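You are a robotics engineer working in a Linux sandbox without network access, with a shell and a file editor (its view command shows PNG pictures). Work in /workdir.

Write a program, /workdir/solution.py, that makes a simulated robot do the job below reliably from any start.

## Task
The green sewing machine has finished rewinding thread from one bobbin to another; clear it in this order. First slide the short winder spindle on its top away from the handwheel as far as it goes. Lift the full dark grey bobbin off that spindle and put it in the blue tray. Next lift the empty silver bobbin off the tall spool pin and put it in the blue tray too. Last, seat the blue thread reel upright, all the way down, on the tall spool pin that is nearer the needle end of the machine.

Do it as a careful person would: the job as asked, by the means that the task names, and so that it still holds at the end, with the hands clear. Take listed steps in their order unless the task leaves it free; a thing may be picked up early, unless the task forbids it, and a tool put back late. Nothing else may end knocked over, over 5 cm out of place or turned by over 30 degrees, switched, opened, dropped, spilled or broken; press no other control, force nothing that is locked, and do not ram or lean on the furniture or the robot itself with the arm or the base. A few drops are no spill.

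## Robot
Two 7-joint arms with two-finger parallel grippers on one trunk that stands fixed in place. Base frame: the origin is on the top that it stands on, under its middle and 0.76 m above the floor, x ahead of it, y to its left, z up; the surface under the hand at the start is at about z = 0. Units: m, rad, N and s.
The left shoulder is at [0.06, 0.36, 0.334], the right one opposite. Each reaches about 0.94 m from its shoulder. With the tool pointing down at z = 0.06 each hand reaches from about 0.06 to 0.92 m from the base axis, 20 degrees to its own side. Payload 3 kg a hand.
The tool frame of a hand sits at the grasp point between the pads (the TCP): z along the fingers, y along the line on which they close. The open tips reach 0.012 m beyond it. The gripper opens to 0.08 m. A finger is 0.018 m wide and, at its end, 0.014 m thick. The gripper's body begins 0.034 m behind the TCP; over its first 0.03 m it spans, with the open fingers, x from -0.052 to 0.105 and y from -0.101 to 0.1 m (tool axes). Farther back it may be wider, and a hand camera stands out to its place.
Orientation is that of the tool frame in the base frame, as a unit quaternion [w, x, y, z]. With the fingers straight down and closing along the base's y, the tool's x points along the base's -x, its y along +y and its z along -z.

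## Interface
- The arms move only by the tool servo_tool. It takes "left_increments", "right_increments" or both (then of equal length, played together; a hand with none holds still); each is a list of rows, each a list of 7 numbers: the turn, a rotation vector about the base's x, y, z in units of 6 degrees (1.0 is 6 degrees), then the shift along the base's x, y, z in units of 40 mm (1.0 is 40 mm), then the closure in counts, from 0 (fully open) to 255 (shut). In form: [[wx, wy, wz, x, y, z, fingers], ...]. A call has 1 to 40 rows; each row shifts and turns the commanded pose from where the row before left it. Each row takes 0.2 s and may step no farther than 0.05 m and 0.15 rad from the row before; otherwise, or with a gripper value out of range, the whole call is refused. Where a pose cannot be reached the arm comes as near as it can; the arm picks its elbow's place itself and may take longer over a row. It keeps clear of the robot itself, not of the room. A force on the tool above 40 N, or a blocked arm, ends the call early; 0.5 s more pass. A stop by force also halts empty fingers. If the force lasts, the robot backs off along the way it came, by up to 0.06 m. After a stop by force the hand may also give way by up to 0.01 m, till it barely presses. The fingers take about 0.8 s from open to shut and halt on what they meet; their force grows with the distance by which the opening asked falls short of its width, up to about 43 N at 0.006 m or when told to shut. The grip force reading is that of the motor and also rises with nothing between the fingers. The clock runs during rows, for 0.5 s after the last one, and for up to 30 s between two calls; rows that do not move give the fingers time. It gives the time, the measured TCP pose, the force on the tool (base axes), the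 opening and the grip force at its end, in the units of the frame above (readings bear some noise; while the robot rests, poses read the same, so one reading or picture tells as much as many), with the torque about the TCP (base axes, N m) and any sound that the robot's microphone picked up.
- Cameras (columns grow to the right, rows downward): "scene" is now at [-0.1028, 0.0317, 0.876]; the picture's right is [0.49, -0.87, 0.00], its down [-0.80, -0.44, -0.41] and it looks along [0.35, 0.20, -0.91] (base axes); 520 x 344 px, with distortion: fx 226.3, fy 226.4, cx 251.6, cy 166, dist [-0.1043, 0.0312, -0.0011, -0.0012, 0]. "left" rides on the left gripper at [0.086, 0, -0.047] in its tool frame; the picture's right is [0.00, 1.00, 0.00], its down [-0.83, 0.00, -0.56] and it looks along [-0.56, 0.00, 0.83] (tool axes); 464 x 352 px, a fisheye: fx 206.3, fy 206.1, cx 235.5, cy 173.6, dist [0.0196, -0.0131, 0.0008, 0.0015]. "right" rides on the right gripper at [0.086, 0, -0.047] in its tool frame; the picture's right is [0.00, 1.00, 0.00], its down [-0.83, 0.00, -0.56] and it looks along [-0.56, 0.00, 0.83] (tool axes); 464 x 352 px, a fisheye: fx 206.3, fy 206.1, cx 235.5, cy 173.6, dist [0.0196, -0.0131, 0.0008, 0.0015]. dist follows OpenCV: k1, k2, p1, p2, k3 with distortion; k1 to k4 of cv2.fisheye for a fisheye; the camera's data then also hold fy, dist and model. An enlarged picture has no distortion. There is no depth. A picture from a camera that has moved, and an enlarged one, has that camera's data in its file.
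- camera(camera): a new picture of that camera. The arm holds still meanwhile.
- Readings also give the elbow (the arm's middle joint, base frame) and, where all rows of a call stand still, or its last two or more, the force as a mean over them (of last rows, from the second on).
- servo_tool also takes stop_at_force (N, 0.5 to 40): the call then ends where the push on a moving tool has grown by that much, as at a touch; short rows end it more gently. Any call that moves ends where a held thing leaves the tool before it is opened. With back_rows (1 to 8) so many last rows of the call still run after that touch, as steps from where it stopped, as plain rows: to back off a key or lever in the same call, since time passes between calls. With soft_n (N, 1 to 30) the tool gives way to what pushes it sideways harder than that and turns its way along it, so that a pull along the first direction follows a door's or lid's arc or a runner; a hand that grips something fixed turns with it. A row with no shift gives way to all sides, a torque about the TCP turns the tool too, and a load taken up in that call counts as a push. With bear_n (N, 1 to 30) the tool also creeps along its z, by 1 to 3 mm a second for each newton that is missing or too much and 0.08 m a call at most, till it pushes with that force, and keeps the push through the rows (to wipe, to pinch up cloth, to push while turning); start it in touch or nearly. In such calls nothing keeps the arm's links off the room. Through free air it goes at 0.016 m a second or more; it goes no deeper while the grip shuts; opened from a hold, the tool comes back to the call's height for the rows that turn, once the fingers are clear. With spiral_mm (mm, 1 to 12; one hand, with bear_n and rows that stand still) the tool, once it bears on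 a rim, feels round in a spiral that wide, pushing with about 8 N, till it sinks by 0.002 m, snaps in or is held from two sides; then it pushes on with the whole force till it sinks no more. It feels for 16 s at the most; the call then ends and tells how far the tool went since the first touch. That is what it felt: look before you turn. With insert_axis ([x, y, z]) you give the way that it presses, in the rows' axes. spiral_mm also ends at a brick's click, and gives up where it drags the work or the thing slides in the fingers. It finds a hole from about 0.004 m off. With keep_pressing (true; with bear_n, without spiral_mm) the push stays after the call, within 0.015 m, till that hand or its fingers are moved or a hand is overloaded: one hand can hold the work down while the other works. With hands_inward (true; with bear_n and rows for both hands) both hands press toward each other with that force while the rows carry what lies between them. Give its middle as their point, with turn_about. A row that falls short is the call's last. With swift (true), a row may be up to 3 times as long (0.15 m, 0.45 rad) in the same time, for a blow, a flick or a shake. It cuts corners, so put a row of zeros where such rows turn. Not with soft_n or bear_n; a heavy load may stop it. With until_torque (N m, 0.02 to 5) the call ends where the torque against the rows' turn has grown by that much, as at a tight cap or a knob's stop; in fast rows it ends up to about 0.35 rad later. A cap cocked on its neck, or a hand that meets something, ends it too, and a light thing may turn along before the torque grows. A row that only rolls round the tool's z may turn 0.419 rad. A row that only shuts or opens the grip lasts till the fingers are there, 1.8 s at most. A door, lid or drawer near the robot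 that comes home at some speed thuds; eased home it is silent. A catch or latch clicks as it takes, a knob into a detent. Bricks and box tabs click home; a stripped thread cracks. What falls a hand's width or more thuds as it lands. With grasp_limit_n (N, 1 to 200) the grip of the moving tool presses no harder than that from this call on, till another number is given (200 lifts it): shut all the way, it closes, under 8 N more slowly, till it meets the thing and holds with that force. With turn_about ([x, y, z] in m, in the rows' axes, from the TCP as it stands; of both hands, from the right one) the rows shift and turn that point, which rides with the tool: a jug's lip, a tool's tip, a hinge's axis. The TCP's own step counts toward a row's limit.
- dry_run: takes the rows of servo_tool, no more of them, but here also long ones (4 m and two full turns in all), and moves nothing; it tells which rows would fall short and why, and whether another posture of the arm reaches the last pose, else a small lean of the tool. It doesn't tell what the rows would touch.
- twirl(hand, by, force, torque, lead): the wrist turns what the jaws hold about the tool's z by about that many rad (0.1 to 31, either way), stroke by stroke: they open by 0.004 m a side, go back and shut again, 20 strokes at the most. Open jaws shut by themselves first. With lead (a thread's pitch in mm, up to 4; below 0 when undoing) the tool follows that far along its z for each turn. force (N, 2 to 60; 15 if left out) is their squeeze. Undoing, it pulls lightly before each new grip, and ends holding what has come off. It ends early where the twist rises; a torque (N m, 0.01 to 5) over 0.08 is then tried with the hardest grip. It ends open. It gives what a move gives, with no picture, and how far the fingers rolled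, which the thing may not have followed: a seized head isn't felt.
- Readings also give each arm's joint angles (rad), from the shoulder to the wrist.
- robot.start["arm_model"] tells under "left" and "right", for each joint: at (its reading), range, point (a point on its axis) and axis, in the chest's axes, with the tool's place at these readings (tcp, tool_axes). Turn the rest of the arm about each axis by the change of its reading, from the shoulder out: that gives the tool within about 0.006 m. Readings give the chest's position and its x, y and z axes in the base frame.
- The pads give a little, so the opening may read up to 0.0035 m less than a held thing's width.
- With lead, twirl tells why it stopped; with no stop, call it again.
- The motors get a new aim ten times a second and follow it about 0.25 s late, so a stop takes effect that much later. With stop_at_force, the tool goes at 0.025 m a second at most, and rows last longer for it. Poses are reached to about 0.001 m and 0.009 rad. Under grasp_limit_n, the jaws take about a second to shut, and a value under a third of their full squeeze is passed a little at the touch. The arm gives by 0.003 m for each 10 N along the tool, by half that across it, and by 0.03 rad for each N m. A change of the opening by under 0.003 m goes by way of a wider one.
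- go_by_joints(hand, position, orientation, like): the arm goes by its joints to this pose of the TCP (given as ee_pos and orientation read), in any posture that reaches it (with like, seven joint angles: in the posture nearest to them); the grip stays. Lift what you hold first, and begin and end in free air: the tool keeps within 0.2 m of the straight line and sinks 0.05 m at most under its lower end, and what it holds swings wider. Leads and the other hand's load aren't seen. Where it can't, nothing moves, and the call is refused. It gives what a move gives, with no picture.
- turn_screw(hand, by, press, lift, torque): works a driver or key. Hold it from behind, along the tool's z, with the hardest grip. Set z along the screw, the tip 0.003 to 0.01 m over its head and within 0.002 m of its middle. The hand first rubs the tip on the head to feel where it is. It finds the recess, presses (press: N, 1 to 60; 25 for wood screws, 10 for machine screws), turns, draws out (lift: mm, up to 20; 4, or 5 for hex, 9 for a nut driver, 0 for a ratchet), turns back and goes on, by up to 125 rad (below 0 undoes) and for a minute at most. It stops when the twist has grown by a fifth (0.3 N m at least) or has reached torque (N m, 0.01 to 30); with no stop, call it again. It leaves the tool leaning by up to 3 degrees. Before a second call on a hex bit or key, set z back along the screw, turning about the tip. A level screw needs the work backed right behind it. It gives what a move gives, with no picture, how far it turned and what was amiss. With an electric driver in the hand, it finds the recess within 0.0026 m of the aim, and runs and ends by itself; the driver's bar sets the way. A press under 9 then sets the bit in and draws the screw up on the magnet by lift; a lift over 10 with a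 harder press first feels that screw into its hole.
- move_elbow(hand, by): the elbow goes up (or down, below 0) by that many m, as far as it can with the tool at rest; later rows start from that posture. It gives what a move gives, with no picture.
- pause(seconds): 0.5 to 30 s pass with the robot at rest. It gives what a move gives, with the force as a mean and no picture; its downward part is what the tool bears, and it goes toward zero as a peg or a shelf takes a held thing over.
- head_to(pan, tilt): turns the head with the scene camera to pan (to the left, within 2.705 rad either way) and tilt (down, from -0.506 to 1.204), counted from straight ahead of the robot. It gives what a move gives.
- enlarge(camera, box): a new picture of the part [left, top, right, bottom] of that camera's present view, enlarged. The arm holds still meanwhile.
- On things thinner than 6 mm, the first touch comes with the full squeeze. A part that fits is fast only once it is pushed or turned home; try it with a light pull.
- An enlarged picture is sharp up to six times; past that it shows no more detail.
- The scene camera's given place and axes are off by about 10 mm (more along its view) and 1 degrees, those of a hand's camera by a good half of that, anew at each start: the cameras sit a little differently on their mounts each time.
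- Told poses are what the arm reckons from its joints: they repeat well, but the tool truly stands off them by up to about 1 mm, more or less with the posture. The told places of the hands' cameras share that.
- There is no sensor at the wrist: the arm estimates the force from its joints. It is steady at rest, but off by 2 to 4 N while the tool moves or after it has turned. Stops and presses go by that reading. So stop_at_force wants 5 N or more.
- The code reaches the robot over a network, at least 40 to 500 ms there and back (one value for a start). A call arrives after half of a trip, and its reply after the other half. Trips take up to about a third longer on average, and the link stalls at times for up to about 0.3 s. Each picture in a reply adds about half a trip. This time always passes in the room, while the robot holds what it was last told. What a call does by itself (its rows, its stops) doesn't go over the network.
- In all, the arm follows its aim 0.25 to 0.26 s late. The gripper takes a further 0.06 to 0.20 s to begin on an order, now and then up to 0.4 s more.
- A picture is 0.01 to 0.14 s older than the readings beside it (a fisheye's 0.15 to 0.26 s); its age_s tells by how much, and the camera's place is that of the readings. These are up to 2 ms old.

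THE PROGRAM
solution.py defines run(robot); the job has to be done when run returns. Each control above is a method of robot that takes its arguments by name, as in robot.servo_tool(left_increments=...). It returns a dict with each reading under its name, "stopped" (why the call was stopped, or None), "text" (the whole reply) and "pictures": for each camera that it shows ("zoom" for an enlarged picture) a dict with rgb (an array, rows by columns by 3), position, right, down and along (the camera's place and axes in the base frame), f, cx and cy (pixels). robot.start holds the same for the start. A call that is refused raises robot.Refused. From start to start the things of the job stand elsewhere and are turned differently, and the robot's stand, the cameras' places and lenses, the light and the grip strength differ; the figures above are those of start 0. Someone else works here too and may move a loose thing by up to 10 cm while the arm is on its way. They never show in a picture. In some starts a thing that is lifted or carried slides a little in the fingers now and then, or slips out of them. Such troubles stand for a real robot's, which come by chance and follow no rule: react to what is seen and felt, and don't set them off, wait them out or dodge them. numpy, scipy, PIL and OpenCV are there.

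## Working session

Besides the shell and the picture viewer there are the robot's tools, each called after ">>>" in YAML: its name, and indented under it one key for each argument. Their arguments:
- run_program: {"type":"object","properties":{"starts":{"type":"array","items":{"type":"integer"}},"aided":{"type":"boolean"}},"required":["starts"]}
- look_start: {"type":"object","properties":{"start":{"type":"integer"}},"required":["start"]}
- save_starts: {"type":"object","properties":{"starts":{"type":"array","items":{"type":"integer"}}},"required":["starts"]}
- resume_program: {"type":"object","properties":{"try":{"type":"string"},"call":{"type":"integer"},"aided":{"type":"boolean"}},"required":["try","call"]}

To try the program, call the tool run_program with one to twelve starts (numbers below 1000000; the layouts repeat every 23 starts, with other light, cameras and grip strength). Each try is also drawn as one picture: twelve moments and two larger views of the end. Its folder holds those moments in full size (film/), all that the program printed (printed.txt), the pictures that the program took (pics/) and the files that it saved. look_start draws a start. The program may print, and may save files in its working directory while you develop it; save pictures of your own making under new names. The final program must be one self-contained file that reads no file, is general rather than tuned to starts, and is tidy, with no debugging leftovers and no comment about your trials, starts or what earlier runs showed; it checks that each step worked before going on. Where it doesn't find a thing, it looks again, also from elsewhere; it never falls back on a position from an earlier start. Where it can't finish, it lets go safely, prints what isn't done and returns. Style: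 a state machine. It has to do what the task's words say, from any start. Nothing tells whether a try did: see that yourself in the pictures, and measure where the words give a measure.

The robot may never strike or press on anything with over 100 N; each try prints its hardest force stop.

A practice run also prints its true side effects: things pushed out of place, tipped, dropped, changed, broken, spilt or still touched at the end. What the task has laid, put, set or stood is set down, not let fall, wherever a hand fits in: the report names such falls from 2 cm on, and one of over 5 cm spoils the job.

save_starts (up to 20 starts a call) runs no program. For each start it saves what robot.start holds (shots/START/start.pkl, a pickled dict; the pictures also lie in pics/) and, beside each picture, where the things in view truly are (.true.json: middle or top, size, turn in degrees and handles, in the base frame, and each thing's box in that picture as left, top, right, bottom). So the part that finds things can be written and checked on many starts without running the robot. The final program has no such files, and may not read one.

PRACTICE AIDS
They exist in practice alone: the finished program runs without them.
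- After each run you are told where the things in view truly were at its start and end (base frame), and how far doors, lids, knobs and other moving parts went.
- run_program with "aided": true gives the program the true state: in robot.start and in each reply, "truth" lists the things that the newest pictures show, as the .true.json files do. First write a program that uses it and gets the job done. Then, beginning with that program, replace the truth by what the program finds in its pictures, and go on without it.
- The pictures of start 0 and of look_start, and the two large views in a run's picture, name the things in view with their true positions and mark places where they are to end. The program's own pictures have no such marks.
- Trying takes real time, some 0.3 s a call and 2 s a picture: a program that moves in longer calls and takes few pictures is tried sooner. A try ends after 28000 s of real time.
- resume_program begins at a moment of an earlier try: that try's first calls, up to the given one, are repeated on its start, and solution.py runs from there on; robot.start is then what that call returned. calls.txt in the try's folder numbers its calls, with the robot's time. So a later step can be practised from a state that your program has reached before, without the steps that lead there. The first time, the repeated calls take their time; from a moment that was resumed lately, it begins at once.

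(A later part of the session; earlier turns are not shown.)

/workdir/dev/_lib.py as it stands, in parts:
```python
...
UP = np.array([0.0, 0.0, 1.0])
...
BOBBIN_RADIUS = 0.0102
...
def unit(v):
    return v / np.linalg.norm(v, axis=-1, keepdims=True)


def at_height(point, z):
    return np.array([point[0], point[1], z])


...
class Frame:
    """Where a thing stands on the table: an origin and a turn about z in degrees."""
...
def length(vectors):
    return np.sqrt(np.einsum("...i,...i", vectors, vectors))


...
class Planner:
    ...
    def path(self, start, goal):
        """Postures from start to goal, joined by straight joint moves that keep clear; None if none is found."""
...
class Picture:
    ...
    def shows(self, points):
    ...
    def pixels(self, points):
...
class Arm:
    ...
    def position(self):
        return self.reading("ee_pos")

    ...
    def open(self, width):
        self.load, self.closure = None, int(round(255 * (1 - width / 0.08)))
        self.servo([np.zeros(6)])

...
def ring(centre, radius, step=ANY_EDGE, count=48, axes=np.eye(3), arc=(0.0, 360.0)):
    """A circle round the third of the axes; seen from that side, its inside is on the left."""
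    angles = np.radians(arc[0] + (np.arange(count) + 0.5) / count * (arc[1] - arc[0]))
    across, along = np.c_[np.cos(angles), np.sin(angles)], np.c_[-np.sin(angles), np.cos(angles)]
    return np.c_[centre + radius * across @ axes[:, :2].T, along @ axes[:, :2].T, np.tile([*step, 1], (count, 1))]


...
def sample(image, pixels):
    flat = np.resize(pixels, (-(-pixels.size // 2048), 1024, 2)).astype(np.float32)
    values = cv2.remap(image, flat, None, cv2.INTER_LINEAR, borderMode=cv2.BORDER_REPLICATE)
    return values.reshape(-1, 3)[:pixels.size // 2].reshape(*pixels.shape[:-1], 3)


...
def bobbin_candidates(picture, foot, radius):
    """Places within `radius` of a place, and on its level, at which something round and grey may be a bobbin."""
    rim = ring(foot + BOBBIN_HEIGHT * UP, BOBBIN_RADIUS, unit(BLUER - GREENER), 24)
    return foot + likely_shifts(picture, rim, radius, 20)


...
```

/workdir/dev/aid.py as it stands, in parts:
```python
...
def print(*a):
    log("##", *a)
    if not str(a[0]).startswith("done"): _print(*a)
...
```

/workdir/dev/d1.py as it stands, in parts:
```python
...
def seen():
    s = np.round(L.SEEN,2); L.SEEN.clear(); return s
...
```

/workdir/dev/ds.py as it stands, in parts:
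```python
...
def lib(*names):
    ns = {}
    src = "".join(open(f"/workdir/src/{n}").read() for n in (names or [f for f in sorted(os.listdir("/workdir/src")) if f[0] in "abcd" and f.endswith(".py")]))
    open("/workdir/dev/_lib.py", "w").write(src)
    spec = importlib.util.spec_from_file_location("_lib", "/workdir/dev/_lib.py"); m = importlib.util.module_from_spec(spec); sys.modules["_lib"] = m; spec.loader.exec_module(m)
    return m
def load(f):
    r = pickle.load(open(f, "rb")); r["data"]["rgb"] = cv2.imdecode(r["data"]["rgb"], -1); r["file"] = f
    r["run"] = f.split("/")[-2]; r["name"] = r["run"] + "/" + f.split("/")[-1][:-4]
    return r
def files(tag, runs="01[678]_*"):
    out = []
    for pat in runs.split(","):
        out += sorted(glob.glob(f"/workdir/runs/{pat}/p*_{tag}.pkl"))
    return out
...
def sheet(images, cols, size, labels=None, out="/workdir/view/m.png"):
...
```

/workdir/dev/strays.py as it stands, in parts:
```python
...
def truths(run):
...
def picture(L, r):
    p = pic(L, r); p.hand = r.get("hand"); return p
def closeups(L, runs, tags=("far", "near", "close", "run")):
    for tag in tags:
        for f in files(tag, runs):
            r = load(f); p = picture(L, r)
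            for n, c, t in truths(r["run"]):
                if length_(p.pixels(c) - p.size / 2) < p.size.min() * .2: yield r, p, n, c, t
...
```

```bash
cd /workdir; export OPENBLAS_NUM_THREADS=1; cat > dev/t_edge2.py <<'EOF'
import sys, time; sys.path.insert(0,'/workdir/dev')
from strays import *
L=lib(); globals().update({k:v for k,v in vars(L).items() if not k.startswith('_') and k not in ('sample',)})
from numpy.lib.stride_tricks import sliding_window_view
PITCH, HALF = 0.0006, 32
def plan(picture, middle, radius, pitch):
    ticks = np.arange(-round(radius/pitch), round(radius/pitch)+1)*pitch
    points = middle + np.stack(np.meshgrid(ticks, ticks), axis=-1) @ np.eye(3)[:2]
    return points, L.sample(picture.tones, picture.pixels(points))
def silhouette(eye, yaw, core, face=0.45):
    axis = Frame(0,0,yaw).axes[:,0]; axis = axis*np.sign(axis@eye+1e-9)
    axes = np.c_[UP, np.cross(axis,UP), axis]
    im = np.zeros((2*HALF+1,2*HALF+1),np.float32)
    for radius, ends, shade in ((BOBBIN_RADIUS,(-.006,-.005),face),(core,(-.005,.005),1),(BOBBIN_RADIUS,(.005,.006),face)):
        pts = np.vstack([ring(e*axis, radius, count=24, axes=axes)[:,:3] for e in ends])
        cast = (eye + (pts-eye)*(eye[2]/(eye[2]-pts[:,2:])))[:,:2]
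        cv2.fillConvexPoly(im, cv2.convexHull(np.round((cast/PITCH+HALF)*8).astype(np.int32)), shade, cv2.LINE_8, 3)
    return im
def find(picture, middle, radius, core, face=0.45, border=13):
    pts, t = plan(picture, middle, radius+HALF*PITCH, PITCH)
    tint = length(t[...,1:]).astype(np.float32); tint -= tint.mean()*0
    size = 2*HALF+1
    windows = sliding_window_view(tint,(size,size)).reshape(-1,size*size)
    yaws = np.arange(0,180,5)
    raw = [silhouette(picture.position-middle, yaw, core, face) for yaw in yaws]
    masks = np.array([cv2.dilate(s, cv2.getStructuringElement(cv2.MORPH_ELLIPSE,(border,border))).ravel()>0 for s in raw], np.float32)
    shapes = np.array([cv2.GaussianBlur(s,(0,0),0.8).ravel() for s in raw])
    n = masks.sum(1)
    shapes0 = unit((shapes - (shapes*masks).sum(1,keepdims=True)/n[:,None])*masks)
    spread = np.sqrt(np.maximum(windows**2 @ masks.T - (windows @ masks.T)**2/n, 1e-6))
    score = -(windows @ shapes0.T)/spread
    i,k = np.unravel_index(score.argmax(), score.shape)
    w = windows[i]; s = raw[k].ravel()
    inner = np.median(w[s>.9]) if (s>.9).any() else np.median(w[s>0]); outer = np.median(w[(s==0)&(masks[k]>0)])
    P = pts[HALF:-HALF,HALF:-HALF].reshape(-1,3)[i]
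    bw = sliding_window_view(t[...,0],(size,size)).reshape(-1,size*size)[i]
    bi = np.median(bw[s>.9]) if (s>.9).any() else np.median(bw[s>0]); bo = np.median(bw[(s==0)&(masks[k]>0)])
    return float(score[i,k]), P, yaws[k], inner, outer, w.reshape(size,size), shapes[k].reshape(size,size), bi-bo
CORES={"full":0.0096,"empty":0.0043}
if __name__=="__main__":
    ims,labs=[],[]
    for r,p,n,c,t in closeups(L,"057_*,056_*,052_*,053_*"):
        if t!=90: continue
        t0=time.time(); b=find(p,c+(0.002,-0.001,0.001),0.008,CORES[n])
        print(f"{r['name']:32s} {n:5s} d {np.linalg.norm(c-p.position):.2f} off-vert {np.degrees(np.arccos(unit(p.position-c)[2])):.0f} ncc {b[0]:.2f} err {np.linalg.norm((b[1]-c)[:2])*1000:.1f} yaw {b[2]} sat {b[3]:.2f}/{b[4]:.2f} db {b[7]:.2f} {time.time()-t0:.2f}s")
        ims+= [np.hstack([(0.9-b[5])*280, b[6]*255])]; labs.append(f"{b[0]:.2f}")
    sheet(ims,10,180,labs)
EOF
timeout 500 python3 dev/t_edge2.py
cat > dev/t_edge2_neg.py <<'EOF'
import sys; sys.path.insert(0,'/workdir/dev')
from t_edge2 import *
part=int(sys.argv[1])
fs=files("spot_bobbin","036_start3,047_start55,047_start57,039_start54,039_start51,039_start49,047_start52,047_start47,047_start48")
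out=[]; t0=time.time()
for f in fs[part::2]:
    if time.time()-t0>400: break
    r=load(f); p=picture(L,r)
    d=r['data']; ray=np.array([(p.size[0]/2-d['cx'])/d['f'],(p.size[1]/2-d['cy'])/d['f'],1])@p.axes
    c=p.position+ray*(0.0102-p.position[2])/ray[2]
    for n in CORES:
        b=find(p,c,0.008,CORES[n]); u=np.clip(p.pixels(b[1]).astype(int),60,p.size-60)
        out.append((b[0],n,b[1],b[2],b[3],b[4],r['name'],p.rgb[u[1]-60:u[1]+60,u[0]-60:u[0]+60].astype(np.uint8),c,b[7]))
print(len(fs),len(out),time.time()-t0)
pickle.dump(out,open(f"/workdir/dev/neg{part}.pkl","wb"))
EOF
(timeout 500 python3 dev/t_edge2_neg.py 0 & timeout 500 python3 dev/t_edge2_neg.py 1; wait)
```

```text
057_start2/p016_far              empty d 1.01 off-vert 31 ncc 0.78 err 3.4 yaw 120 sat 0.08/0.71 db 0.31 0.25s
057_start2/p019_far              empty d 1.01 off-vert 31 ncc 0.78 err 3.6 yaw 120 sat 0.08/0.71 db 0.32 0.17s
057_start2/p022_far              empty d 0.58 off-vert 31 ncc 0.64 err 6.2 yaw 120 sat 0.14/0.70 db -0.00 0.11s
057_start2/p025_far              empty d 0.50 off-vert 6 ncc 0.57 err 1.4 yaw 20 sat 0.11/0.54 db -0.03 0.18s
057_start2/p028_far              empty d 0.66 off-vert 39 ncc 0.62 err 4.4 yaw 135 sat 0.18/0.66 db -0.24 0.09s
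057_start2/p031_far              empty d 0.76 off-vert 47 ncc 0.39 err 8.8 yaw 110 sat 0.30/0.30 db -0.00 0.09s
057_start5/p014_far              full  d 0.95 off-vert 25 ncc 0.93 err 2.0 yaw 0 sat 0.04/0.69 db -0.45 0.08s
057_start5/p015_far              empty d 0.97 off-vert 27 ncc 0.90 err 2.7 yaw 140 sat 0.14/0.73 db -0.08 0.09s
057_start5/p017_far              full  d 0.95 off-vert 25 ncc 0.93 err 2.0 yaw 0 sat 0.04/0.70 db -0.44 0.09s
057_start5/p018_far              empty d 0.97 off-vert 27 ncc 0.91 err 2.7 yaw 140 sat 0.14/0.74 db -0.08 0.08s
057_start5/p020_far              full  d 0.55 off-vert 27 ncc 0.72 err 6.3 yaw 175 sat 0.03/0.65 db -0.49 0.10s
057_start5/p021_far              empty d 0.53 off-vert 23 ncc 0.61 err 6.9 yaw 70 sat 0.13/0.65 db -0.09 0.08s
057_start5/p023_far              full  d 0.52 off-vert 20 ncc 0.67 err 4.7 yaw 160 sat 0.03/0.29 db -0.82 0.09s
057_start5/p024_far              empty d 0.50 off-vert 9 ncc 0.79 err 5.6 yaw 135 sat 0.08/0.38 db -0.07 0.09s
057_start5/p026_far              full  d 0.71 off-vert 44 ncc 0.37 err 5.9 yaw 15 sat 0.34/0.34 db 0.02 0.10s
057_start5/p027_far              full  d 0.71 off-vert 44 ncc 0.40 err 5.9 yaw 15 sat 0.34/0.34 db 0.02 0.09s
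057_start5/p027_far              empty d 0.64 off-vert 37 ncc 0.37 err 8.1 yaw 35 sat 0.35/0.37 db 0.01 0.07s
057_start5/p029_far              full  d 0.75 off-vert 46 ncc 0.81 err 2.0 yaw 0 sat 0.08/0.60 db -0.46 0.09s
057_start5/p030_far              empty d 0.70 off-vert 42 ncc 0.83 err 2.6 yaw 155 sat 0.27/0.73 db -0.24 0.08s
057_start6/p014_far              full  d 1.03 off-vert 33 ncc 0.80 err 10.0 yaw 45 sat 0.03/0.68 db 0.02 0.06s
057_start6/p017_far              full  d 1.03 off-vert 33 ncc 0.80 err 10.0 yaw 45 sat 0.03/0.68 db 0.03 0.09s
057_start6/p020_far              full  d 0.60 off-vert 34 ncc 0.87 err 9.8 yaw 45 sat 0.03/0.75 db 0.18 0.09s
057_start6/p023_far              full  d 0.50 off-vert 10 ncc 0.74 err 6.8 yaw 40 sat 0.03/0.51 db 0.10 0.07s
057_start6/p026_far              full  d 0.66 off-vert 38 ncc 0.86 err 7.9 yaw 45 sat 0.03/0.65 db 0.15 0.09s
057_start6/p029_far              full  d 0.78 off-vert 47 ncc 0.33 err 5.0 yaw 50 sat 0.29/0.32 db -0.00 0.09s
057_start6/p030_far              full  d 0.78 off-vert 47 ncc 0.27 err 3.1 yaw 30 sat 0.31/0.32 db 0.00 0.10s
057_start9/p015_far              empty d 0.95 off-vert 26 ncc 0.85 err 3.5 yaw 80 sat 0.13/0.34 db -0.20 0.09s
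057_start9/p018_far              empty d 0.95 off-vert 26 ncc 0.85 err 3.5 yaw 75 sat 0.12/0.34 db -0.18 0.09s
057_start9/p021_far              empty d 0.57 off-vert 34 ncc 0.80 err 4.6 yaw 80 sat 0.10/0.34 db -0.35 0.09s
057_start9/p025_far              empty d 0.53 off-vert 25 ncc 0.84 err 3.8 yaw 80 sat 0.10/0.33 db -0.30 0.09s
057_start9/p028_far              empty d 0.75 off-vert 48 ncc 0.80 err 8.7 yaw 115 sat 0.15/0.33 db -0.28 0.09s
057_start2/p035_near             empty d 0.18 off-vert 11 ncc 0.57 err 1.6 yaw 120 sat 0.10/0.63 db 0.50 0.09s
057_start2/p037_near             empty d 0.18 off-vert 11 ncc 0.57 err 0.3 yaw 125 sat 0.09/0.65 db 0.46 0.09s
057_start5/p031_near             full  d 0.18 off-vert 12 ncc 0.93 err 0.9 yaw 175 sat 0.03/0.64 db -0.45 0.07s
057_start5/p033_near             full  d 0.18 off-vert 11 ncc 0.93 err 0.8 yaw 0 sat 0.03/0.63 db -0.45 0.09s
057_start5/p035_near             empty d 0.18 off-vert 11 ncc 0.86 err 2.0 yaw 140 sat 0.08/0.67 db -0.01 0.08s
057_start5/p037_near             empty d 0.18 off-vert 11 ncc 0.86 err 2.0 yaw 140 sat 0.08/0.67 db -0.00 0.29s
057_start6/p031_near             full  d 0.18 off-vert 13 ncc 0.81 err 1.5 yaw 45 sat 0.03/0.59 db 0.04 0.09s
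057_start6/p032_near             full  d 0.18 off-vert 13 ncc 0.79 err 1.3 yaw 45 sat 0.03/0.54 db 0.06 0.09s
057_start2/p036_close            empty d 0.12 off-vert 17 ncc 0.53 err 0.3 yaw 125 sat 0.11/0.60 db 0.54 0.09s
057_start2/p038_close            empty d 0.12 off-vert 16 ncc 0.54 err 0.3 yaw 125 sat 0.11/0.60 db 0.55 0.09s
057_start5/p032_close            full  d 0.12 off-vert 18 ncc 0.91 err 0.3 yaw 0 sat 0.03/0.67 db -0.52 0.08s
057_start5/p034_close            full  d 0.12 off-vert 18 ncc 0.91 err 0.8 yaw 175 sat 0.03/0.65 db -0.51 0.09s
057_start5/p036_close            empty d 0.12 off-vert 17 ncc 0.78 err 1.6 yaw 140 sat 0.08/0.69 db -0.02 0.08s
057_start5/p038_close            empty d 0.12 off-vert 17 ncc 0.78 err 1.6 yaw 140 sat 0.07/0.68 db -0.02 0.09s
056_start51/p011_run             empty d 0.54 off-vert 10 ncc 0.67 err 4.3 yaw 155 sat 0.08/0.62 db 0.34 0.09s
056_start51/p012_run             empty d 0.54 off-vert 10 ncc 0.67 err 4.3 yaw 155 sat 0.09/0.63 db 0.35 0.09s
056_start51/p014_run             empty d 1.06 off-vert 36 ncc 0.42 err 8.8 yaw 135 sat 0.07/0.31 db 0.49 0.09s
056_start51/p016_run             empty d 1.06 off-vert 36 ncc 0.42 err 8.8 yaw 135 sat 0.07/0.31 db 0.49 0.08s
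056_start51/p018_run             empty d 0.57 off-vert 29 ncc 0.34 err 10.5 yaw 110 sat 0.27/0.28 db 0.01 0.10s
056_start51/p020_run             empty d 0.56 off-vert 28 ncc 0.65 err 4.2 yaw 155 sat 0.09/0.32 db 0.09 0.09s
056_start51/p022_run             empty d 0.53 off-vert 11 ncc 0.83 err 4.0 yaw 155 sat 0.08/0.70 db 0.61 0.07s
056_start51/p024_run             empty d 0.62 off-vert 31 ncc 0.47 err 9.7 yaw 65 sat 0.23/0.28 db 0.10 0.06s
052_start1002/p008_run           empty d 0.26 off-vert 20 ncc 0.39 err 2.9 yaw 135 sat 0.09/0.30 db 0.07 0.07s
052_start1002/p009_run           empty d 0.29 off-vert 9 ncc 0.69 err 1.1 yaw 15 sat 0.08/0.40 db 0.05 0.08s
052_start1002/p010_run           empty d 0.26 off-vert 20 ncc 0.69 err 1.1 yaw 10 sat 0.11/0.52 db -0.07 0.07s
052_start1002/p011_run           empty d 0.29 off-vert 9 ncc 0.74 err 1.3 yaw 20 sat 0.09/0.51 db 0.30 0.07s
052_start1002/p012_run           empty d 0.26 off-vert 20 ncc 0.78 err 1.7 yaw 15 sat 0.10/0.63 db 0.13 0.09s
052_start1002/p013_run           empty d 0.29 off-vert 9 ncc 0.79 err 1.3 yaw 15 sat 0.07/0.55 db 0.05 0.09s
052_start1002/p014_run           empty d 0.26 off-vert 20 ncc 0.83 err 1.3 yaw 15 sat 0.07/0.71 db 0.05 0.08s
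052_start1002/p015_run           empty d 0.29 off-vert 9 ncc 0.81 err 1.1 yaw 15 sat 0.09/0.61 db 0.04 0.07s
052_start1002/p016_run           empty d 0.26 off-vert 20 ncc 0.82 err 1.1 yaw 15 sat 0.08/0.72 db 0.05 0.06s
052_start1002/p017_run           empty d 0.29 off-vert 9 ncc 0.82 err 1.4 yaw 15 sat 0.08/0.63 db 0.05 0.06s
052_start1002/p018_run           empty d 0.17 off-vert 32 ncc 0.35 err 4.6 yaw 150 sat 0.11/0.44 db -0.25 0.07s
052_start1002/p019_run           empty d 0.19 off-vert 13 ncc 0.75 err 1.0 yaw 15 sat 0.08/0.58 db 0.60 0.07s
052_start1002/p020_run           empty d 0.17 off-vert 32 ncc 0.64 err 0.8 yaw 5 sat 0.11/0.58 db -0.02 0.08s
052_start1002/p021_run           empty d 0.19 off-vert 13 ncc 0.78 err 0.9 yaw 15 sat 0.09/0.57 db 0.58 0.08s
052_start1002/p022_run           empty d 0.17 off-vert 32 ncc 0.71 err 3.8 yaw 110 sat 0.05/0.67 db 0.51 0.08s
052_start1002/p023_run           empty d 0.19 off-vert 13 ncc 0.74 err 0.9 yaw 15 sat 0.08/0.57 db 0.10 0.06s
052_start1002/p024_run           empty d 0.17 off-vert 32 ncc 0.78 err 1.3 yaw 20 sat 0.07/0.76 db 0.03 0.06s
052_start1002/p025_run           empty d 0.19 off-vert 13 ncc 0.81 err 0.9 yaw 15 sat 0.09/0.65 db 0.05 0.06s
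052_start1002/p026_run           empty d 0.17 off-vert 32 ncc 0.78 err 1.0 yaw 15 sat 0.05/0.76 db 0.21 0.07s
052_start1002/p027_run           empty d 0.19 off-vert 13 ncc 0.81 err 0.4 yaw 15 sat 0.08/0.67 db 0.05 0.08s
052_start1002/p028_run           empty d 0.13 off-vert 41 ncc 0.51 err 3.9 yaw 55 sat 0.09/0.55 db 0.22 0.09s
052_start1002/p029_run           empty d 0.15 off-vert 17 ncc 0.70 err 0.4 yaw 20 sat 0.08/0.57 db 0.53 0.07s
052_start1002/p030_run           empty d 0.13 off-vert 41 ncc 0.63 err 0.9 yaw 5 sat 0.12/0.61 db 0.03 0.08s
052_start1002/p031_run           empty d 0.15 off-vert 17 ncc 0.77 err 0.4 yaw 15 sat 0.08/0.55 db 0.58 0.08s
052_start1002/p032_run           empty d 0.13 off-vert 41 ncc 0.71 err 1.8 yaw 20 sat 0.14/0.64 db 0.39 0.07s
052_start1002/p033_run           empty d 0.15 off-vert 17 ncc 0.73 err 1.3 yaw 15 sat 0.12/0.58 db 0.54 0.07s
052_start1002/p034_run           empty d 0.13 off-vert 41 ncc 0.68 err 0.9 yaw 20 sat 0.06/0.71 db 0.47 0.08s
052_start1002/p035_run           empty d 0.15 off-vert 17 ncc 0.80 err 0.8 yaw 15 sat 0.08/0.64 db 0.09 0.09s
052_start1002/p036_run           empty d 0.13 off-vert 41 ncc 0.68 err 1.0 yaw 20 sat 0.05/0.69 db 0.57 0.09s
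052_start1002/p037_run           empty d 0.15 off-vert 17 ncc 0.81 err 0.4 yaw 15 sat 0.06/0.70 db 0.06 0.09s
053_start1008/p008_run           empty d 0.24 off-vert 20 ncc 0.48 err 3.5 yaw 95 sat 0.06/0.23 db -0.08 0.10s
053_start1008/p009_run           empty d 0.27 off-vert 10 ncc 0.74 err 3.4 yaw 85 sat 0.07/0.36 db -0.01 0.09s
053_start1008/p010_run           empty d 0.24 off-vert 20 ncc 0.73 err 2.2 yaw 90 sat 0.06/0.52 db -0.03 0.09s
053_start1008/p011_run           empty d 0.27 off-vert 10 ncc 0.78 err 2.3 yaw 85 sat 0.06/0.58 db 0.24 0.09s
053_start1008/p012_run           empty d 0.24 off-vert 20 ncc 0.81 err 1.6 yaw 80 sat 0.06/0.69 db 0.10 0.09s
053_start1008/p013_run           empty d 0.27 off-vert 10 ncc 0.82 err 3.0 yaw 85 sat 0.07/0.59 db 0.16 0.09s
053_start1008/p014_run           empty d 0.24 off-vert 20 ncc 0.81 err 1.6 yaw 85 sat 0.07/0.71 db 0.25 0.09s
053_start1008/p015_run           empty d 0.27 off-vert 10 ncc 0.83 err 1.6 yaw 85 sat 0.07/0.67 db 0.24 0.09s
053_start1008/p016_run           empty d 0.24 off-vert 20 ncc 0.83 err 1.0 yaw 80 sat 0.07/0.79 db 0.27 0.09s
053_start1008/p017_run           empty d 0.27 off-vert 10 ncc 0.83 err 1.0 yaw 80 sat 0.07/0.70 db 0.28 0.09s
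053_start1008/p018_run           empty d 0.17 off-vert 16 ncc 0.64 err 3.1 yaw 80 sat 0.08/0.55 db 0.22 0.09s
053_start1008/p019_run           empty d 0.15 off-vert 34 ncc 0.77 err 1.8 yaw 80 sat 0.08/0.76 db 0.23 0.09s
053_start1008/p020_run           empty d 0.15 off-vert 34 ncc 0.77 err 2.2 yaw 85 sat 0.08/0.72 db 0.29 0.09s
053_start1008/p021_run           empty d 0.14 off-vert 20 ncc 0.79 err 0.4 yaw 80 sat 0.06/0.72 db 0.28 0.09s
053_start1008/p022_run           empty d 0.12 off-vert 44 ncc 0.71 err 1.6 yaw 80 sat 0.08/0.69 db 0.20 0.09s
053_start1008/p023_run           empty d 0.12 off-vert 45 ncc 0.68 err 1.6 yaw 85 sat 0.07/0.67 db 0.24 0.09s
1566 1566 137.9827105998993
1566 1566 138.59646368026733
```

```bash
cd /workdir; export OPENBLAS_NUM_THREADS=1; cat > /tmp/neg.py <<'EOF'
import sys; sys.path.insert(0,'/workdir/dev')
from ds import *
out=pickle.load(open("/workdir/dev/neg0.pkl","rb"))+pickle.load(open("/workdir/dev/neg1.pkl","rb"))
for n in ("empty","full"):
    o=[x for x in out if x[1]==n]
    s=np.array([x[0] for x in o]); sat=np.array([x[4] for x in o])
    print(n,len(o),[(th,int((s>th).sum()),int(((s>th)&(sat<.2)).sum())) for th in (.5,.55,.6,.65,.7,.75,.8)])
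ims,labs=[],[]
for n in ("empty","full"):
    o=sorted([x for x in out if x[1]==n and x[4]<.2],key=lambda x:-x[0]); seen=[]; k=0
    for x in o:
        key=(x[6].split('/')[0],x[2])
        if any(a==key[0] and np.linalg.norm(b-key[1])<.02 for a,b in seen): continue
        seen.append(key); ims.append(x[7]); labs.append(f"{n[0]}{x[0]:.2f} s{x[4]:.2f} b{x[9]:.1f}"); k+=1
        if k==36: break
sheet(ims,12,130,labs)
EOF
python3 /tmp/neg.py
```

```text
empty 1566 [(0.5, 363, 208), (0.55, 279, 148), (0.6, 221, 106), (0.65, 157, 63), (0.7, 80, 46), (0.75, 46, 35), (0.8, 26, 26)]
full 1566 [(0.5, 544, 384), (0.55, 353, 215), (0.6, 276, 146), (0.65, 228, 104), (0.7, 170, 55), (0.75, 145, 40), (0.8, 118, 30)]
```

View /workdir/view/m.png

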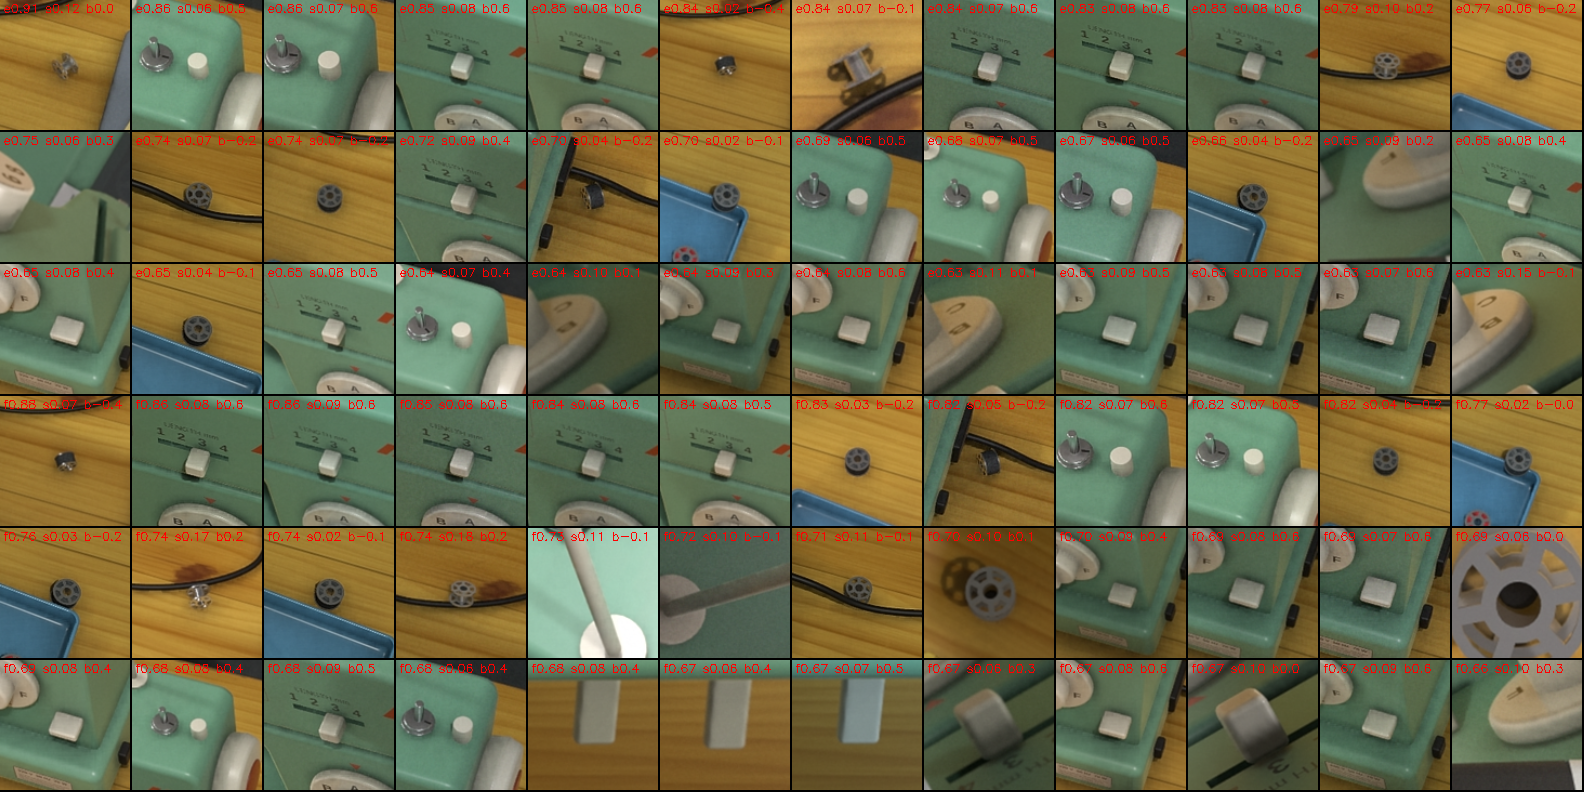

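```bash
cd /workdir; export OPENBLAS_NUM_THREADS=1; cat > dev/t_cand.py <<'EOF'
import sys; sys.path.insert(0,'/workdir/dev')
from t_edge2 import *
TABLE_MIDDLE, TABLE_RADIUS = np.array([0.17, 0.07, 0.0]), 0.42
def blobs(picture, middle, radius, count=20):
    pts, t = plan(picture, at_height(middle, 0.008), radius, 0.002)
    warmth = -t[...,1]*0 - t[...,2] - t[...,1]
    wood = np.clip(-t[...,2],0,None)*(t[...,1]<0)
    tint = cv2.GaussianBlur(length(t[...,1:]).astype(np.float32),(0,0),1.5)
    wood = cv2.GaussianBlur((length(t[...,1:])*((t[...,1]<0)&(t[...,2]<0))).astype(np.float32),(0,0),1.0)
    around = np.array([np.roll(wood,(round(9*np.sin(a)),round(9*np.cos(a))),(0,1)) for a in np.arange(16)*np.pi/8])
    score = (np.percentile(around,30,axis=0) - tint)*picture.shows(pts)
    score=score.astype(np.float32)
    peaks = score==cv2.dilate(score,np.ones((9,9)))
    o=np.argsort(-score[peaks])[:count]
    return pts[peaks][o], score[peaks][o]
if __name__=="__main__":
  for f in files("table_views","057_*,056_*,055_*,052_*,053_*"):
    r=load(f); p=picture(L,r)
    scene = p.position[2]>.8
    mid,rad = (TABLE_MIDDLE,TABLE_RADIUS) if scene else (at_height(r['readings']['left_ee_pos'],0),TABLE_RADIUS-.1)
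    ts=[(n,c,t) for n,c,t in truths(r['run']) if np.abs((c-mid)[:2]).max()<rad and p.shows(c)]
    if not ts or r['name'].split('/p')[1][:3]<'008' and r['run'].startswith('057'): continue
    t0=time.time(); a=bobbin_candidates(p,mid,rad); t1=time.time(); b,s=blobs(p,mid,rad); t2=time.time()
    for n,c,t in ts:
        ra=[i for i,x in enumerate(a) if length((x-c)[:2])<.02]; rb=[i for i,x in enumerate(b) if length((x-c)[:2])<.02]
        print(f"{r['name']:34s} {'scene' if scene else 'hand ':5s} {n:5s} {t:3d} {np.round(c[:2],2)} ring {ra[:1]} blob {rb[:1]} {s[rb[0]] if rb else 0:.2f}  top {np.round(s[:5],2)} {t1-t0:.1f} {t2-t1:.1f}")
EOF
timeout 550 python3 dev/t_cand.py
```

```text
057_start1/p014_table_views        scene full  180 [ 0.38 -0.07] ring [2] blob [0] 0.71  top [0.71 0.64 0.32 0.26 0.25] 2.1 0.4
057_start1/p014_table_views        scene empty   0 [0.18 0.12] ring [1] blob [1] 0.64  top [0.71 0.64 0.32 0.26 0.25] 2.1 0.4
057_start1/p017_table_views        scene full  180 [ 0.38 -0.07] ring [2] blob [1] 0.40  top [0.45 0.4  0.21 0.17 0.17] 0.9 0.1
057_start1/p017_table_views        scene empty   0 [0.18 0.12] ring [0] blob [0] 0.45  top [0.45 0.4  0.21 0.17 0.17] 0.9 0.1
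057_start1/p020_table_views        hand  full  180 [ 0.38 -0.07] ring [0] blob [0] 0.58  top [0.58 0.35 0.15 0.14 0.14] 1.3 0.1
057_start1/p020_table_views        hand  empty   0 [0.18 0.12] ring [6] blob [1] 0.35  top [0.58 0.35 0.15 0.14 0.14] 1.3 0.1
057_start1/p023_table_views        hand  full  180 [ 0.38 -0.07] ring [2] blob [1] 0.38  top [0.44 0.38 0.19 0.18 0.17] 1.4 0.1
057_start1/p023_table_views        hand  empty   0 [0.18 0.12] ring [0] blob [0] 0.44  top [0.44 0.38 0.19 0.18 0.17] 1.4 0.1
057_start2/p014_table_views        scene full    0 [0.17 0.11] ring [1] blob [0] 0.66  top [0.66 0.51 0.43 0.34 0.3 ] 2.7 0.2
057_start2/p014_table_views        scene empty  90 [ 0.42 -0.07] ring [12] blob [1] 0.51  top [0.66 0.51 0.43 0.34 0.3 ] 2.7 0.2
057_start2/p017_table_views        scene full    0 [0.17 0.11] ring [1] blob [0] 0.52  top [0.52 0.44 0.33 0.26 0.18] 0.9 0.2
057_start2/p017_table_views        scene empty  90 [ 0.42 -0.07] ring [10] blob [1] 0.44  top [0.52 0.44 0.33 0.26 0.18] 0.9 0.2
057_start2/p020_table_views        hand  full    0 [0.17 0.11] ring [4] blob [0] 0.36  top [0.36 0.35 0.22 0.19 0.18] 1.1 0.1
057_start2/p020_table_views        hand  empty  90 [ 0.42 -0.07] ring [10] blob [1] 0.35  top [0.36 0.35 0.22 0.19 0.18] 1.1 0.1
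057_start2/p023_table_views        hand  full    0 [0.17 0.11] ring [0] blob [0] 0.53  top [0.53 0.32 0.19 0.17 0.14] 1.1 0.1
057_start2/p023_table_views        hand  empty  90 [ 0.42 -0.07] ring [9] blob [1] 0.32  top [0.53 0.32 0.19 0.17 0.14] 1.1 0.1
057_start4/p013_table_views        scene full    0 [ 0.46 -0.15] ring [3] blob [0] 0.71  top [0.71 0.25 0.24 0.24 0.19] 1.6 0.2
057_start4/p013_table_views        scene empty   0 [ 0.25 -0.13] ring [] blob [15] 0.12  top [0.71 0.25 0.24 0.24 0.19] 1.6 0.2
057_start4/p016_table_views        scene full    0 [ 0.46 -0.15] ring [7] blob [0] 0.49  top [0.49 0.22 0.18 0.14 0.14] 0.8 0.3
057_start4/p016_table_views        scene empty   0 [ 0.25 -0.13] ring [] blob [] 0.00  top [0.49 0.22 0.18 0.14 0.14] 0.8 0.3
057_start4/p019_table_views        hand  empty   0 [ 0.25 -0.13] ring [] blob [10] 0.08  top [0.44 0.18 0.17 0.16 0.15] 0.8 0.1
057_start4/p022_table_views        hand  full    0 [ 0.46 -0.15] ring [0] blob [0] 0.51  top [0.51 0.17 0.17 0.15 0.14] 0.8 0.1
057_start4/p022_table_views        hand  empty   0 [ 0.25 -0.13] ring [9] blob [13] 0.06  top [0.51 0.17 0.17 0.15 0.14] 0.8 0.1
057_start5/p013_table_views        scene full   90 [ 0.27 -0.11] ring [4] blob [0] 0.56  top [0.56 0.45 0.34 0.25 0.24] 1.5 0.2
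057_start5/p013_table_views        scene empty  90 [ 0.34 -0.02] ring [10] blob [1] 0.45  top [0.56 0.45 0.34 0.25 0.24] 1.5 0.2
057_start5/p016_table_views        scene full   90 [ 0.27 -0.11] ring [11] blob [0] 0.34  top [0.34 0.33 0.31 0.2  0.19] 0.8 0.2
057_start5/p016_table_views        scene empty  90 [ 0.34 -0.02] ring [3] blob [2] 0.31  top [0.34 0.33 0.31 0.2  0.19] 0.8 0.2
057_start5/p019_table_views        hand  full   90 [ 0.27 -0.11] ring [12] blob [] 0.00  top [0.22 0.18 0.15 0.13 0.13] 1.0 0.1
057_start5/p019_table_views        hand  empty  90 [ 0.34 -0.02] ring [8] blob [0] 0.22  top [0.22 0.18 0.15 0.13 0.13] 1.0 0.1
057_start5/p022_table_views        hand  full   90 [ 0.27 -0.11] ring [] blob [8] 0.11  top [0.2  0.19 0.19 0.17 0.16] 1.1 0.1
057_start5/p022_table_views        hand  empty  90 [ 0.34 -0.02] ring [9] blob [1] 0.19  top [0.2  0.19 0.19 0.17 0.16] 1.1 0.1
057_start6/p013_table_views        scene full   90 [ 0.45 -0.08] ring [9] blob [0] 0.66  top [0.66 0.57 0.31 0.3  0.3 ] 1.9 0.2
057_start6/p013_table_views        scene empty   0 [ 0.37 -0.03] ring [1] blob [1] 0.57  top [0.66 0.57 0.31 0.3  0.3 ] 1.9 0.2
057_start6/p016_table_views        scene full   90 [ 0.45 -0.08] ring [9] blob [0] 0.54  top [0.54 0.44 0.29 0.28 0.22] 0.9 0.1
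057_start6/p016_table_views        scene empty   0 [ 0.37 -0.03] ring [1] blob [1] 0.44  top [0.54 0.44 0.29 0.28 0.22] 0.9 0.1
057_start6/p019_table_views        hand  full   90 [ 0.45 -0.08] ring [4] blob [0] 0.53  top [0.53 0.48 0.23 0.14 0.14] 1.2 0.2
057_start6/p019_table_views        hand  empty   0 [ 0.37 -0.03] ring [0] blob [1] 0.48  top [0.53 0.48 0.23 0.14 0.14] 1.2 0.2
057_start6/p022_table_views        hand  full   90 [ 0.45 -0.08] ring [2] blob [0] 0.51  top [0.51 0.37 0.19 0.19 0.19] 1.2 0.1
057_start6/p022_table_views        hand  empty   0 [ 0.37 -0.03] ring [0] blob [1] 0.37  top [0.51 0.37 0.19 0.19 0.19] 1.2 0.1
057_start7/p013_table_views        scene empty 180 [ 0.33 -0.03] ring [1] blob [0] 0.58  top [0.58 0.32 0.24 0.24 0.19] 1.8 0.2
057_start7/p015_table_views        scene empty 180 [ 0.33 -0.03] ring [6] blob [1] 0.26  top [0.27 0.26 0.23 0.15 0.14] 0.6 0.1
057_start7/p017_table_views        hand  empty 180 [ 0.33 -0.03] ring [0] blob [0] 0.50  top [0.5  0.21 0.17 0.12 0.12] 1.0 0.1
057_start7/p019_table_views        hand  empty 180 [ 0.33 -0.03] ring [14] blob [2] 0.17  top [0.2  0.18 0.17 0.15 0.15] 0.7 0.1
057_start8/p013_table_views        scene full  180 [ 0.25 -0.12] ring [2] blob [0] 0.65  top [0.65 0.6  0.35 0.33 0.23] 1.7 0.2
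057_start8/p013_table_views        scene empty 180 [ 0.34 -0.11] ring [1] blob [1] 0.60  top [0.65 0.6  0.35 0.33 0.23] 1.7 0.2
057_start8/p016_table_views        scene full  180 [ 0.25 -0.12] ring [2] blob [0] 0.47  top [0.47 0.43 0.34 0.21 0.19] 0.8 0.1
057_start8/p016_table_views        scene empty 180 [ 0.34 -0.11] ring [1] blob [1] 0.43  top [0.47 0.43 0.34 0.21 0.19] 0.8 0.1
057_start8/p019_table_views        hand  full  180 [ 0.25 -0.12] ring [4] blob [0] 0.50  top [0.5  0.39 0.13 0.13 0.09] 0.8 0.1
057_start8/p022_table_views        hand  full  180 [ 0.25 -0.12] ring [] blob [5] 0.11  top [0.3  0.13 0.13 0.12 0.11] 0.8 0.1
057_start8/p022_table_views        hand  empty 180 [ 0.34 -0.11] ring [1] blob [0] 0.30  top [0.3  0.13 0.13 0.12 0.11] 0.8 0.1
057_start9/p013_table_views        scene full  180 [0.36 0.03] ring [1] blob [0] 0.67  top [0.67 0.28 0.28 0.26 0.25] 1.8 0.2
057_start9/p013_table_views        scene empty  90 [ 0.27 -0.17] ring [] blob [13] 0.21  top [0.67 0.28 0.28 0.26 0.25] 1.8 0.2
057_start9/p016_table_views        scene full  180 [0.36 0.03] ring [5] blob [0] 0.35  top [0.35 0.25 0.16 0.15 0.14] 0.4 0.1
057_start9/p016_table_views        scene empty  90 [ 0.27 -0.17] ring [7] blob [3] 0.15  top [0.35 0.25 0.16 0.15 0.14] 0.4 0.1
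057_start9/p019_table_views        hand  full  180 [0.36 0.03] ring [0] blob [0] 0.53  top [0.53 0.19 0.16 0.15 0.13] 0.7 0.1
057_start9/p019_table_views        hand  empty  90 [ 0.27 -0.17] ring [] blob [8] 0.10  top [0.53 0.19 0.16 0.15 0.13] 0.7 0.1
057_start9/p023_table_views        hand  full  180 [0.36 0.03] ring [1] blob [1] 0.37  top [0.37 0.37 0.15 0.15 0.13] 0.8 0.2
057_start9/p023_table_views        hand  empty  90 [ 0.27 -0.17] ring [] blob [7] 0.11  top [0.37 0.37 0.15 0.15 0.13] 0.8 0.2
057_start9/p026_table_views        hand  full  180 [0.36 0.03] ring [3] blob [0] 0.35  top [0.35 0.3  0.17 0.15 0.13] 0.7 0.1
056_start51/p004_table_views       scene empty  90 [0.46 0.26] ring [6] blob [] 0.00  top [0.22 0.19 0.17 0.16 0.16] 1.5 0.2
056_start51/p013_table_views       scene empty  90 [0.46 0.26] ring [4] blob [] 0.00  top [0.34 0.24 0.24 0.18 0.18] 1.4 0.1
056_start51/p015_table_views       scene empty  90 [0.46 0.26] ring [5] blob [] 0.00  top [0.32 0.18 0.18 0.17 0.16] 0.5 0.1
056_start51/p017_table_views       hand  empty  90 [0.46 0.26] ring [] blob [] 0.00  top [0.4  0.12 0.11 0.08 0.07] 0.7 0.1
056_start51/p019_table_views       hand  empty  90 [0.46 0.26] ring [] blob [1] 0.12  top [0.13 0.12 0.1  0.1  0.1 ] 0.7 0.1
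056_start51/p021_table_views       hand  empty  90 [0.46 0.26] ring [0] blob [0] 0.61  top [0.61 0.25 0.21 0.17 0.15] 0.7 0.1
056_start51/p023_table_views       hand  empty  90 [0.46 0.26] ring [] blob [] 0.00  top [0.21 0.2  0.19 0.19 0.17] 0.6 0.1
055_start303/p005_table_views      scene empty 180 [0.38 0.06] ring [] blob [8] 0.14  top [0.41 0.25 0.19 0.18 0.18] 1.3 0.2
055_start303/p014_table_views      scene empty 180 [0.38 0.06] ring [] blob [] 0.00  top [0.39 0.24 0.24 0.2  0.18] 1.3 0.1
055_start303/p016_table_views      scene empty 180 [0.38 0.06] ring [] blob [3] 0.13  top [0.18 0.16 0.15 0.13 0.11] 0.6 0.2
055_start303/p018_table_views      hand  empty 180 [0.38 0.06] ring [16] blob [0] 0.16  top [0.16 0.15 0.14 0.14 0.11] 0.7 0.1
055_start303/p020_table_views      hand  empty 180 [0.38 0.06] ring [5] blob [0] 0.31  top [0.31 0.17 0.16 0.16 0.13] 0.7 0.1
055_start303/p022_table_views      hand  empty 180 [0.38 0.06] ring [4] blob [2] 0.26  top [0.42 0.27 0.26 0.2  0.2 ] 0.6 0.1
052_start1002/p004_table_views     scene empty  90 [ 0.35 -0.02] ring [6] blob [0] 0.52  top [0.52 0.29 0.23 0.23 0.21] 1.3 0.2
053_start1008/p004_table_views     scene empty  90 [0.42 0.07] ring [3] blob [0] 0.62  top [0.62 0.28 0.27 0.24 0.2 ] 1.3 0.1
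```

```bash
cd /workdir; export OPENBLAS_NUM_THREADS=1; python3 - <<'EOF'
import re
s=open('dev/t_edge2.py').read()
s=s.replace("return float(score[i,k]), P, yaws[k], inner, outer, w.reshape(size,size), shapes[k].reshape(size,size), bi-bo",
"""gw = sliding_window_view(t[...,1],(size,size)).reshape(-1,size*size)[i]; go=np.median(gw[(s==0)&(masks[k]>0)])
    return float(score[i,k]), P, yaws[k], inner, outer, w.reshape(size,size), shapes[k].reshape(size,size), go""")
open('dev/t_edge2.py','w').write(s)
EOF
sed -i 's/036_start3,047_start55,047_start57,039_start54,039_start51,039_start49,047_start52,047_start47,047_start48/036_*,047_*,039_*,049_*,024_start9,023_start11/' dev/t_edge2_neg.py
(timeout 500 python3 dev/t_edge2_neg.py 0 & timeout 500 python3 dev/t_edge2_neg.py 1; wait)
cat > /tmp/neg.py <<'EOF'
import sys; sys.path.insert(0,'/workdir/dev')
from ds import *
out=pickle.load(open("/workdir/dev/neg0.pkl","rb"))+pickle.load(open("/workdir/dev/neg1.pkl","rb"))
ims,labs=[],[]
for n in ("empty","full"):
    o=sorted([x for x in out if x[1]==n and x[4]<.25 and x[9]<-0.05],key=lambda x:-x[0]); seen=[]; k=0
    for x in o:
        key=(x[6].split('/')[0],x[2])
        if any(a==key[0] and np.linalg.norm(b-key[1])<.02 for a,b in seen): continue
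        seen.append(key); ims.append(x[7]); labs.append(f"{n[0]}{x[0]:.2f} s{x[4]:.2f} g{x[9]:.2f}"); k+=1
        if k==48: break
sheet(ims,12,130,labs)
EOF
python3 /tmp/neg.py
```

```text
2220 2220 145.3853051662445
2220 2220 147.36242842674255
```

View /workdir/view/m.png

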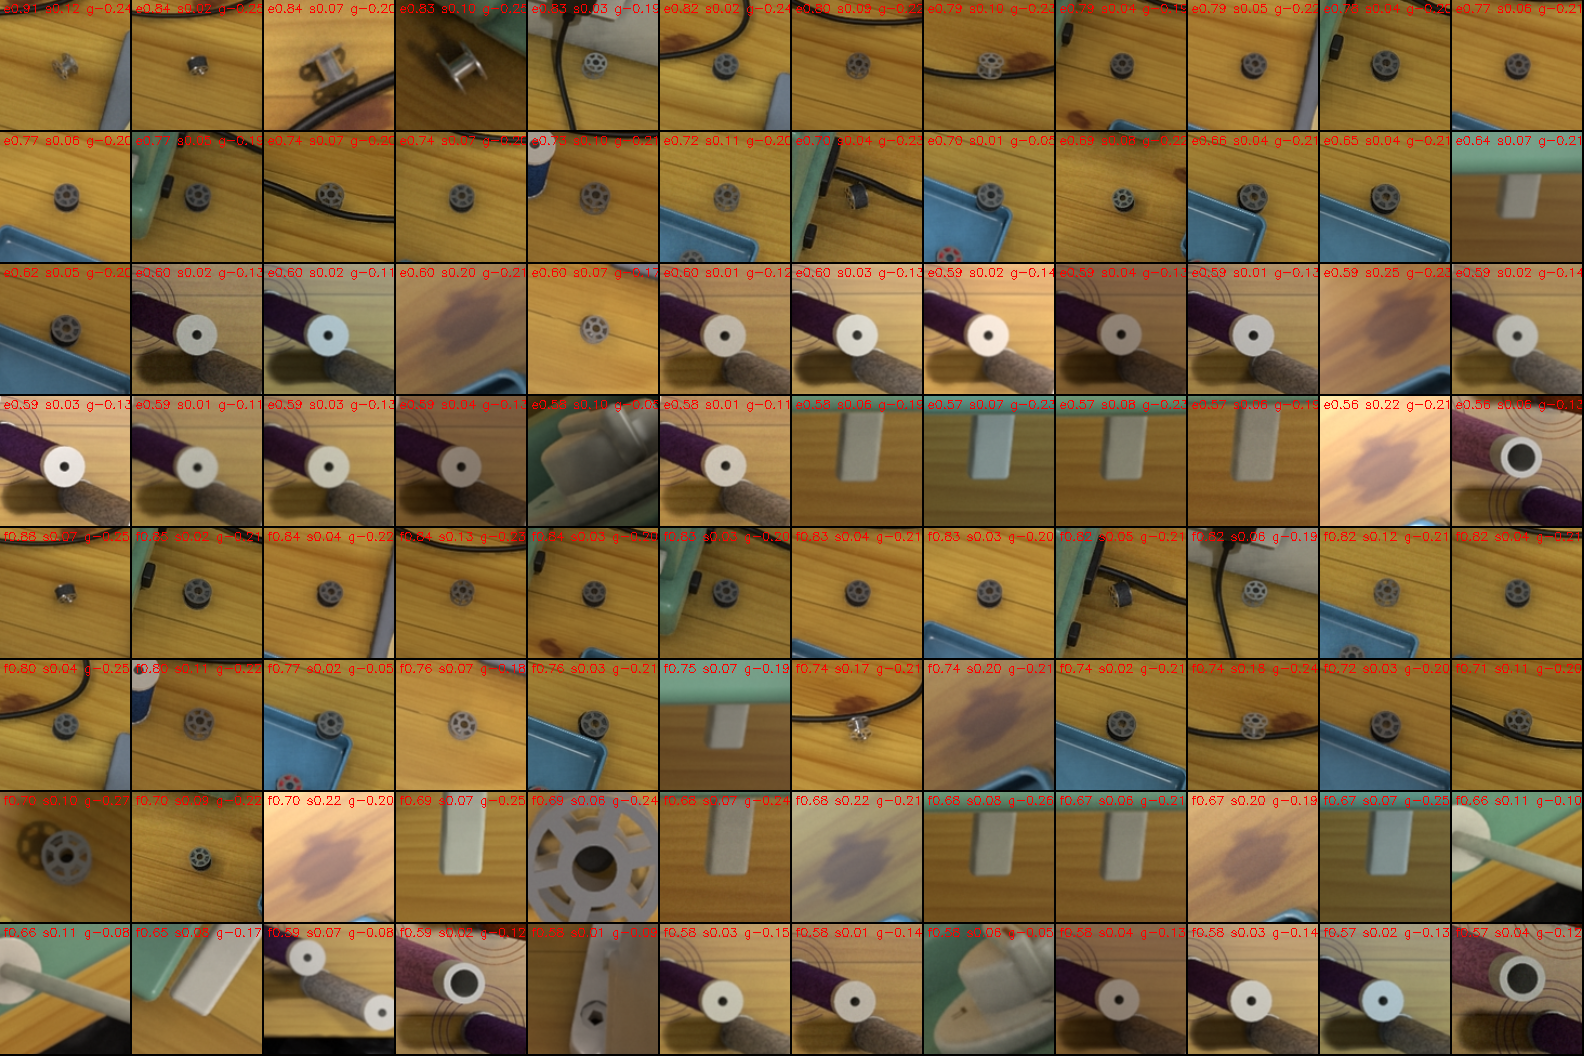

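```bash
cd /workdir; ls runs/047_start55 | grep -v pkl; ls runs | tail -5; ls; cat dev/drop4.py; grep -ril "dropped\|tipped" runs --include=*.txt --include=*.json | head
```

```text
calls.txt
film
film.png
log.txt
pics
printed.txt
solution.py
057_start5
057_start6
057_start7
057_start8
057_start9
__pycache__
dev
pics
runs
shots
solution.py
src
start0
view


# ---- fault injection: let each bobbin go somewhere along its carry
_rng = np.random.default_rng()
_DROPPED, _WHEN = set(), {}
def _let_go(arm, way):
    name = arm.load.name
    _DROPPED.add(name)
    print("INJECT", name, np.round(arm.position, 3), np.round(way, 3))
    wide = int(255 * (1 - (arm.opening + .008) / .08))
    arm.link.call("servo_tool", **{f"{arm.side}_increments": [[0, 0, 0, *map(float, way / 3 / .04), wide]] * 3})
    arm.link.call("servo_tool", **{f"{arm.side}_increments": [[0, 0, 0, 0, 0, 0, 255]] * 5})
    arm.check_load()
_travel = Arm.travel
def _travel2(self, goal):
    if self.load and self.load.name != REEL and self.load.name not in _DROPPED:
        left = _WHEN.setdefault(self.load.name, [_rng.uniform(0.03, 0.6)])
        postures = np.linspace(self.joints, goal, 41)
        places, _ = self.chain.tool_pose(postures)
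        run = np.r_[0, np.cumsum(length(np.diff(places, axis=0)))]
        if run[-1] > left[0] + 0.01:
            i = int(np.clip(np.searchsorted(run, left[0]), 2, 38))
            for _ in range(4):
                if _travel(self, postures[i]): break
            way = places[min(i + 8, 40)] - self.position
            _let_go(self, way * min(1, 0.06 / max(length(way), 1e-6)))
        left[0] -= run[-1]
    return _travel(self, goal)
Arm.travel = _travel2
_sd = Arm.set_down
def _sd2(self, reach, opening):
    if self.load.name != REEL and self.load.name not in _DROPPED:
        _let_go(self, np.zeros(3))
    return _sd(self, reach, opening)
Arm.set_down = _sd2
runs/022_start4/log.txt
runs/022_start4/printed.txt
runs/022_start3/log.txt
runs/022_start3/printed.txt
runs/022_start5/log.txt
runs/022_start5/printed.txt
runs/044_start51/log.txt
runs/045_start3/log.txt
runs/022_start1/log.txt
runs/022_start1/printed.txt
```

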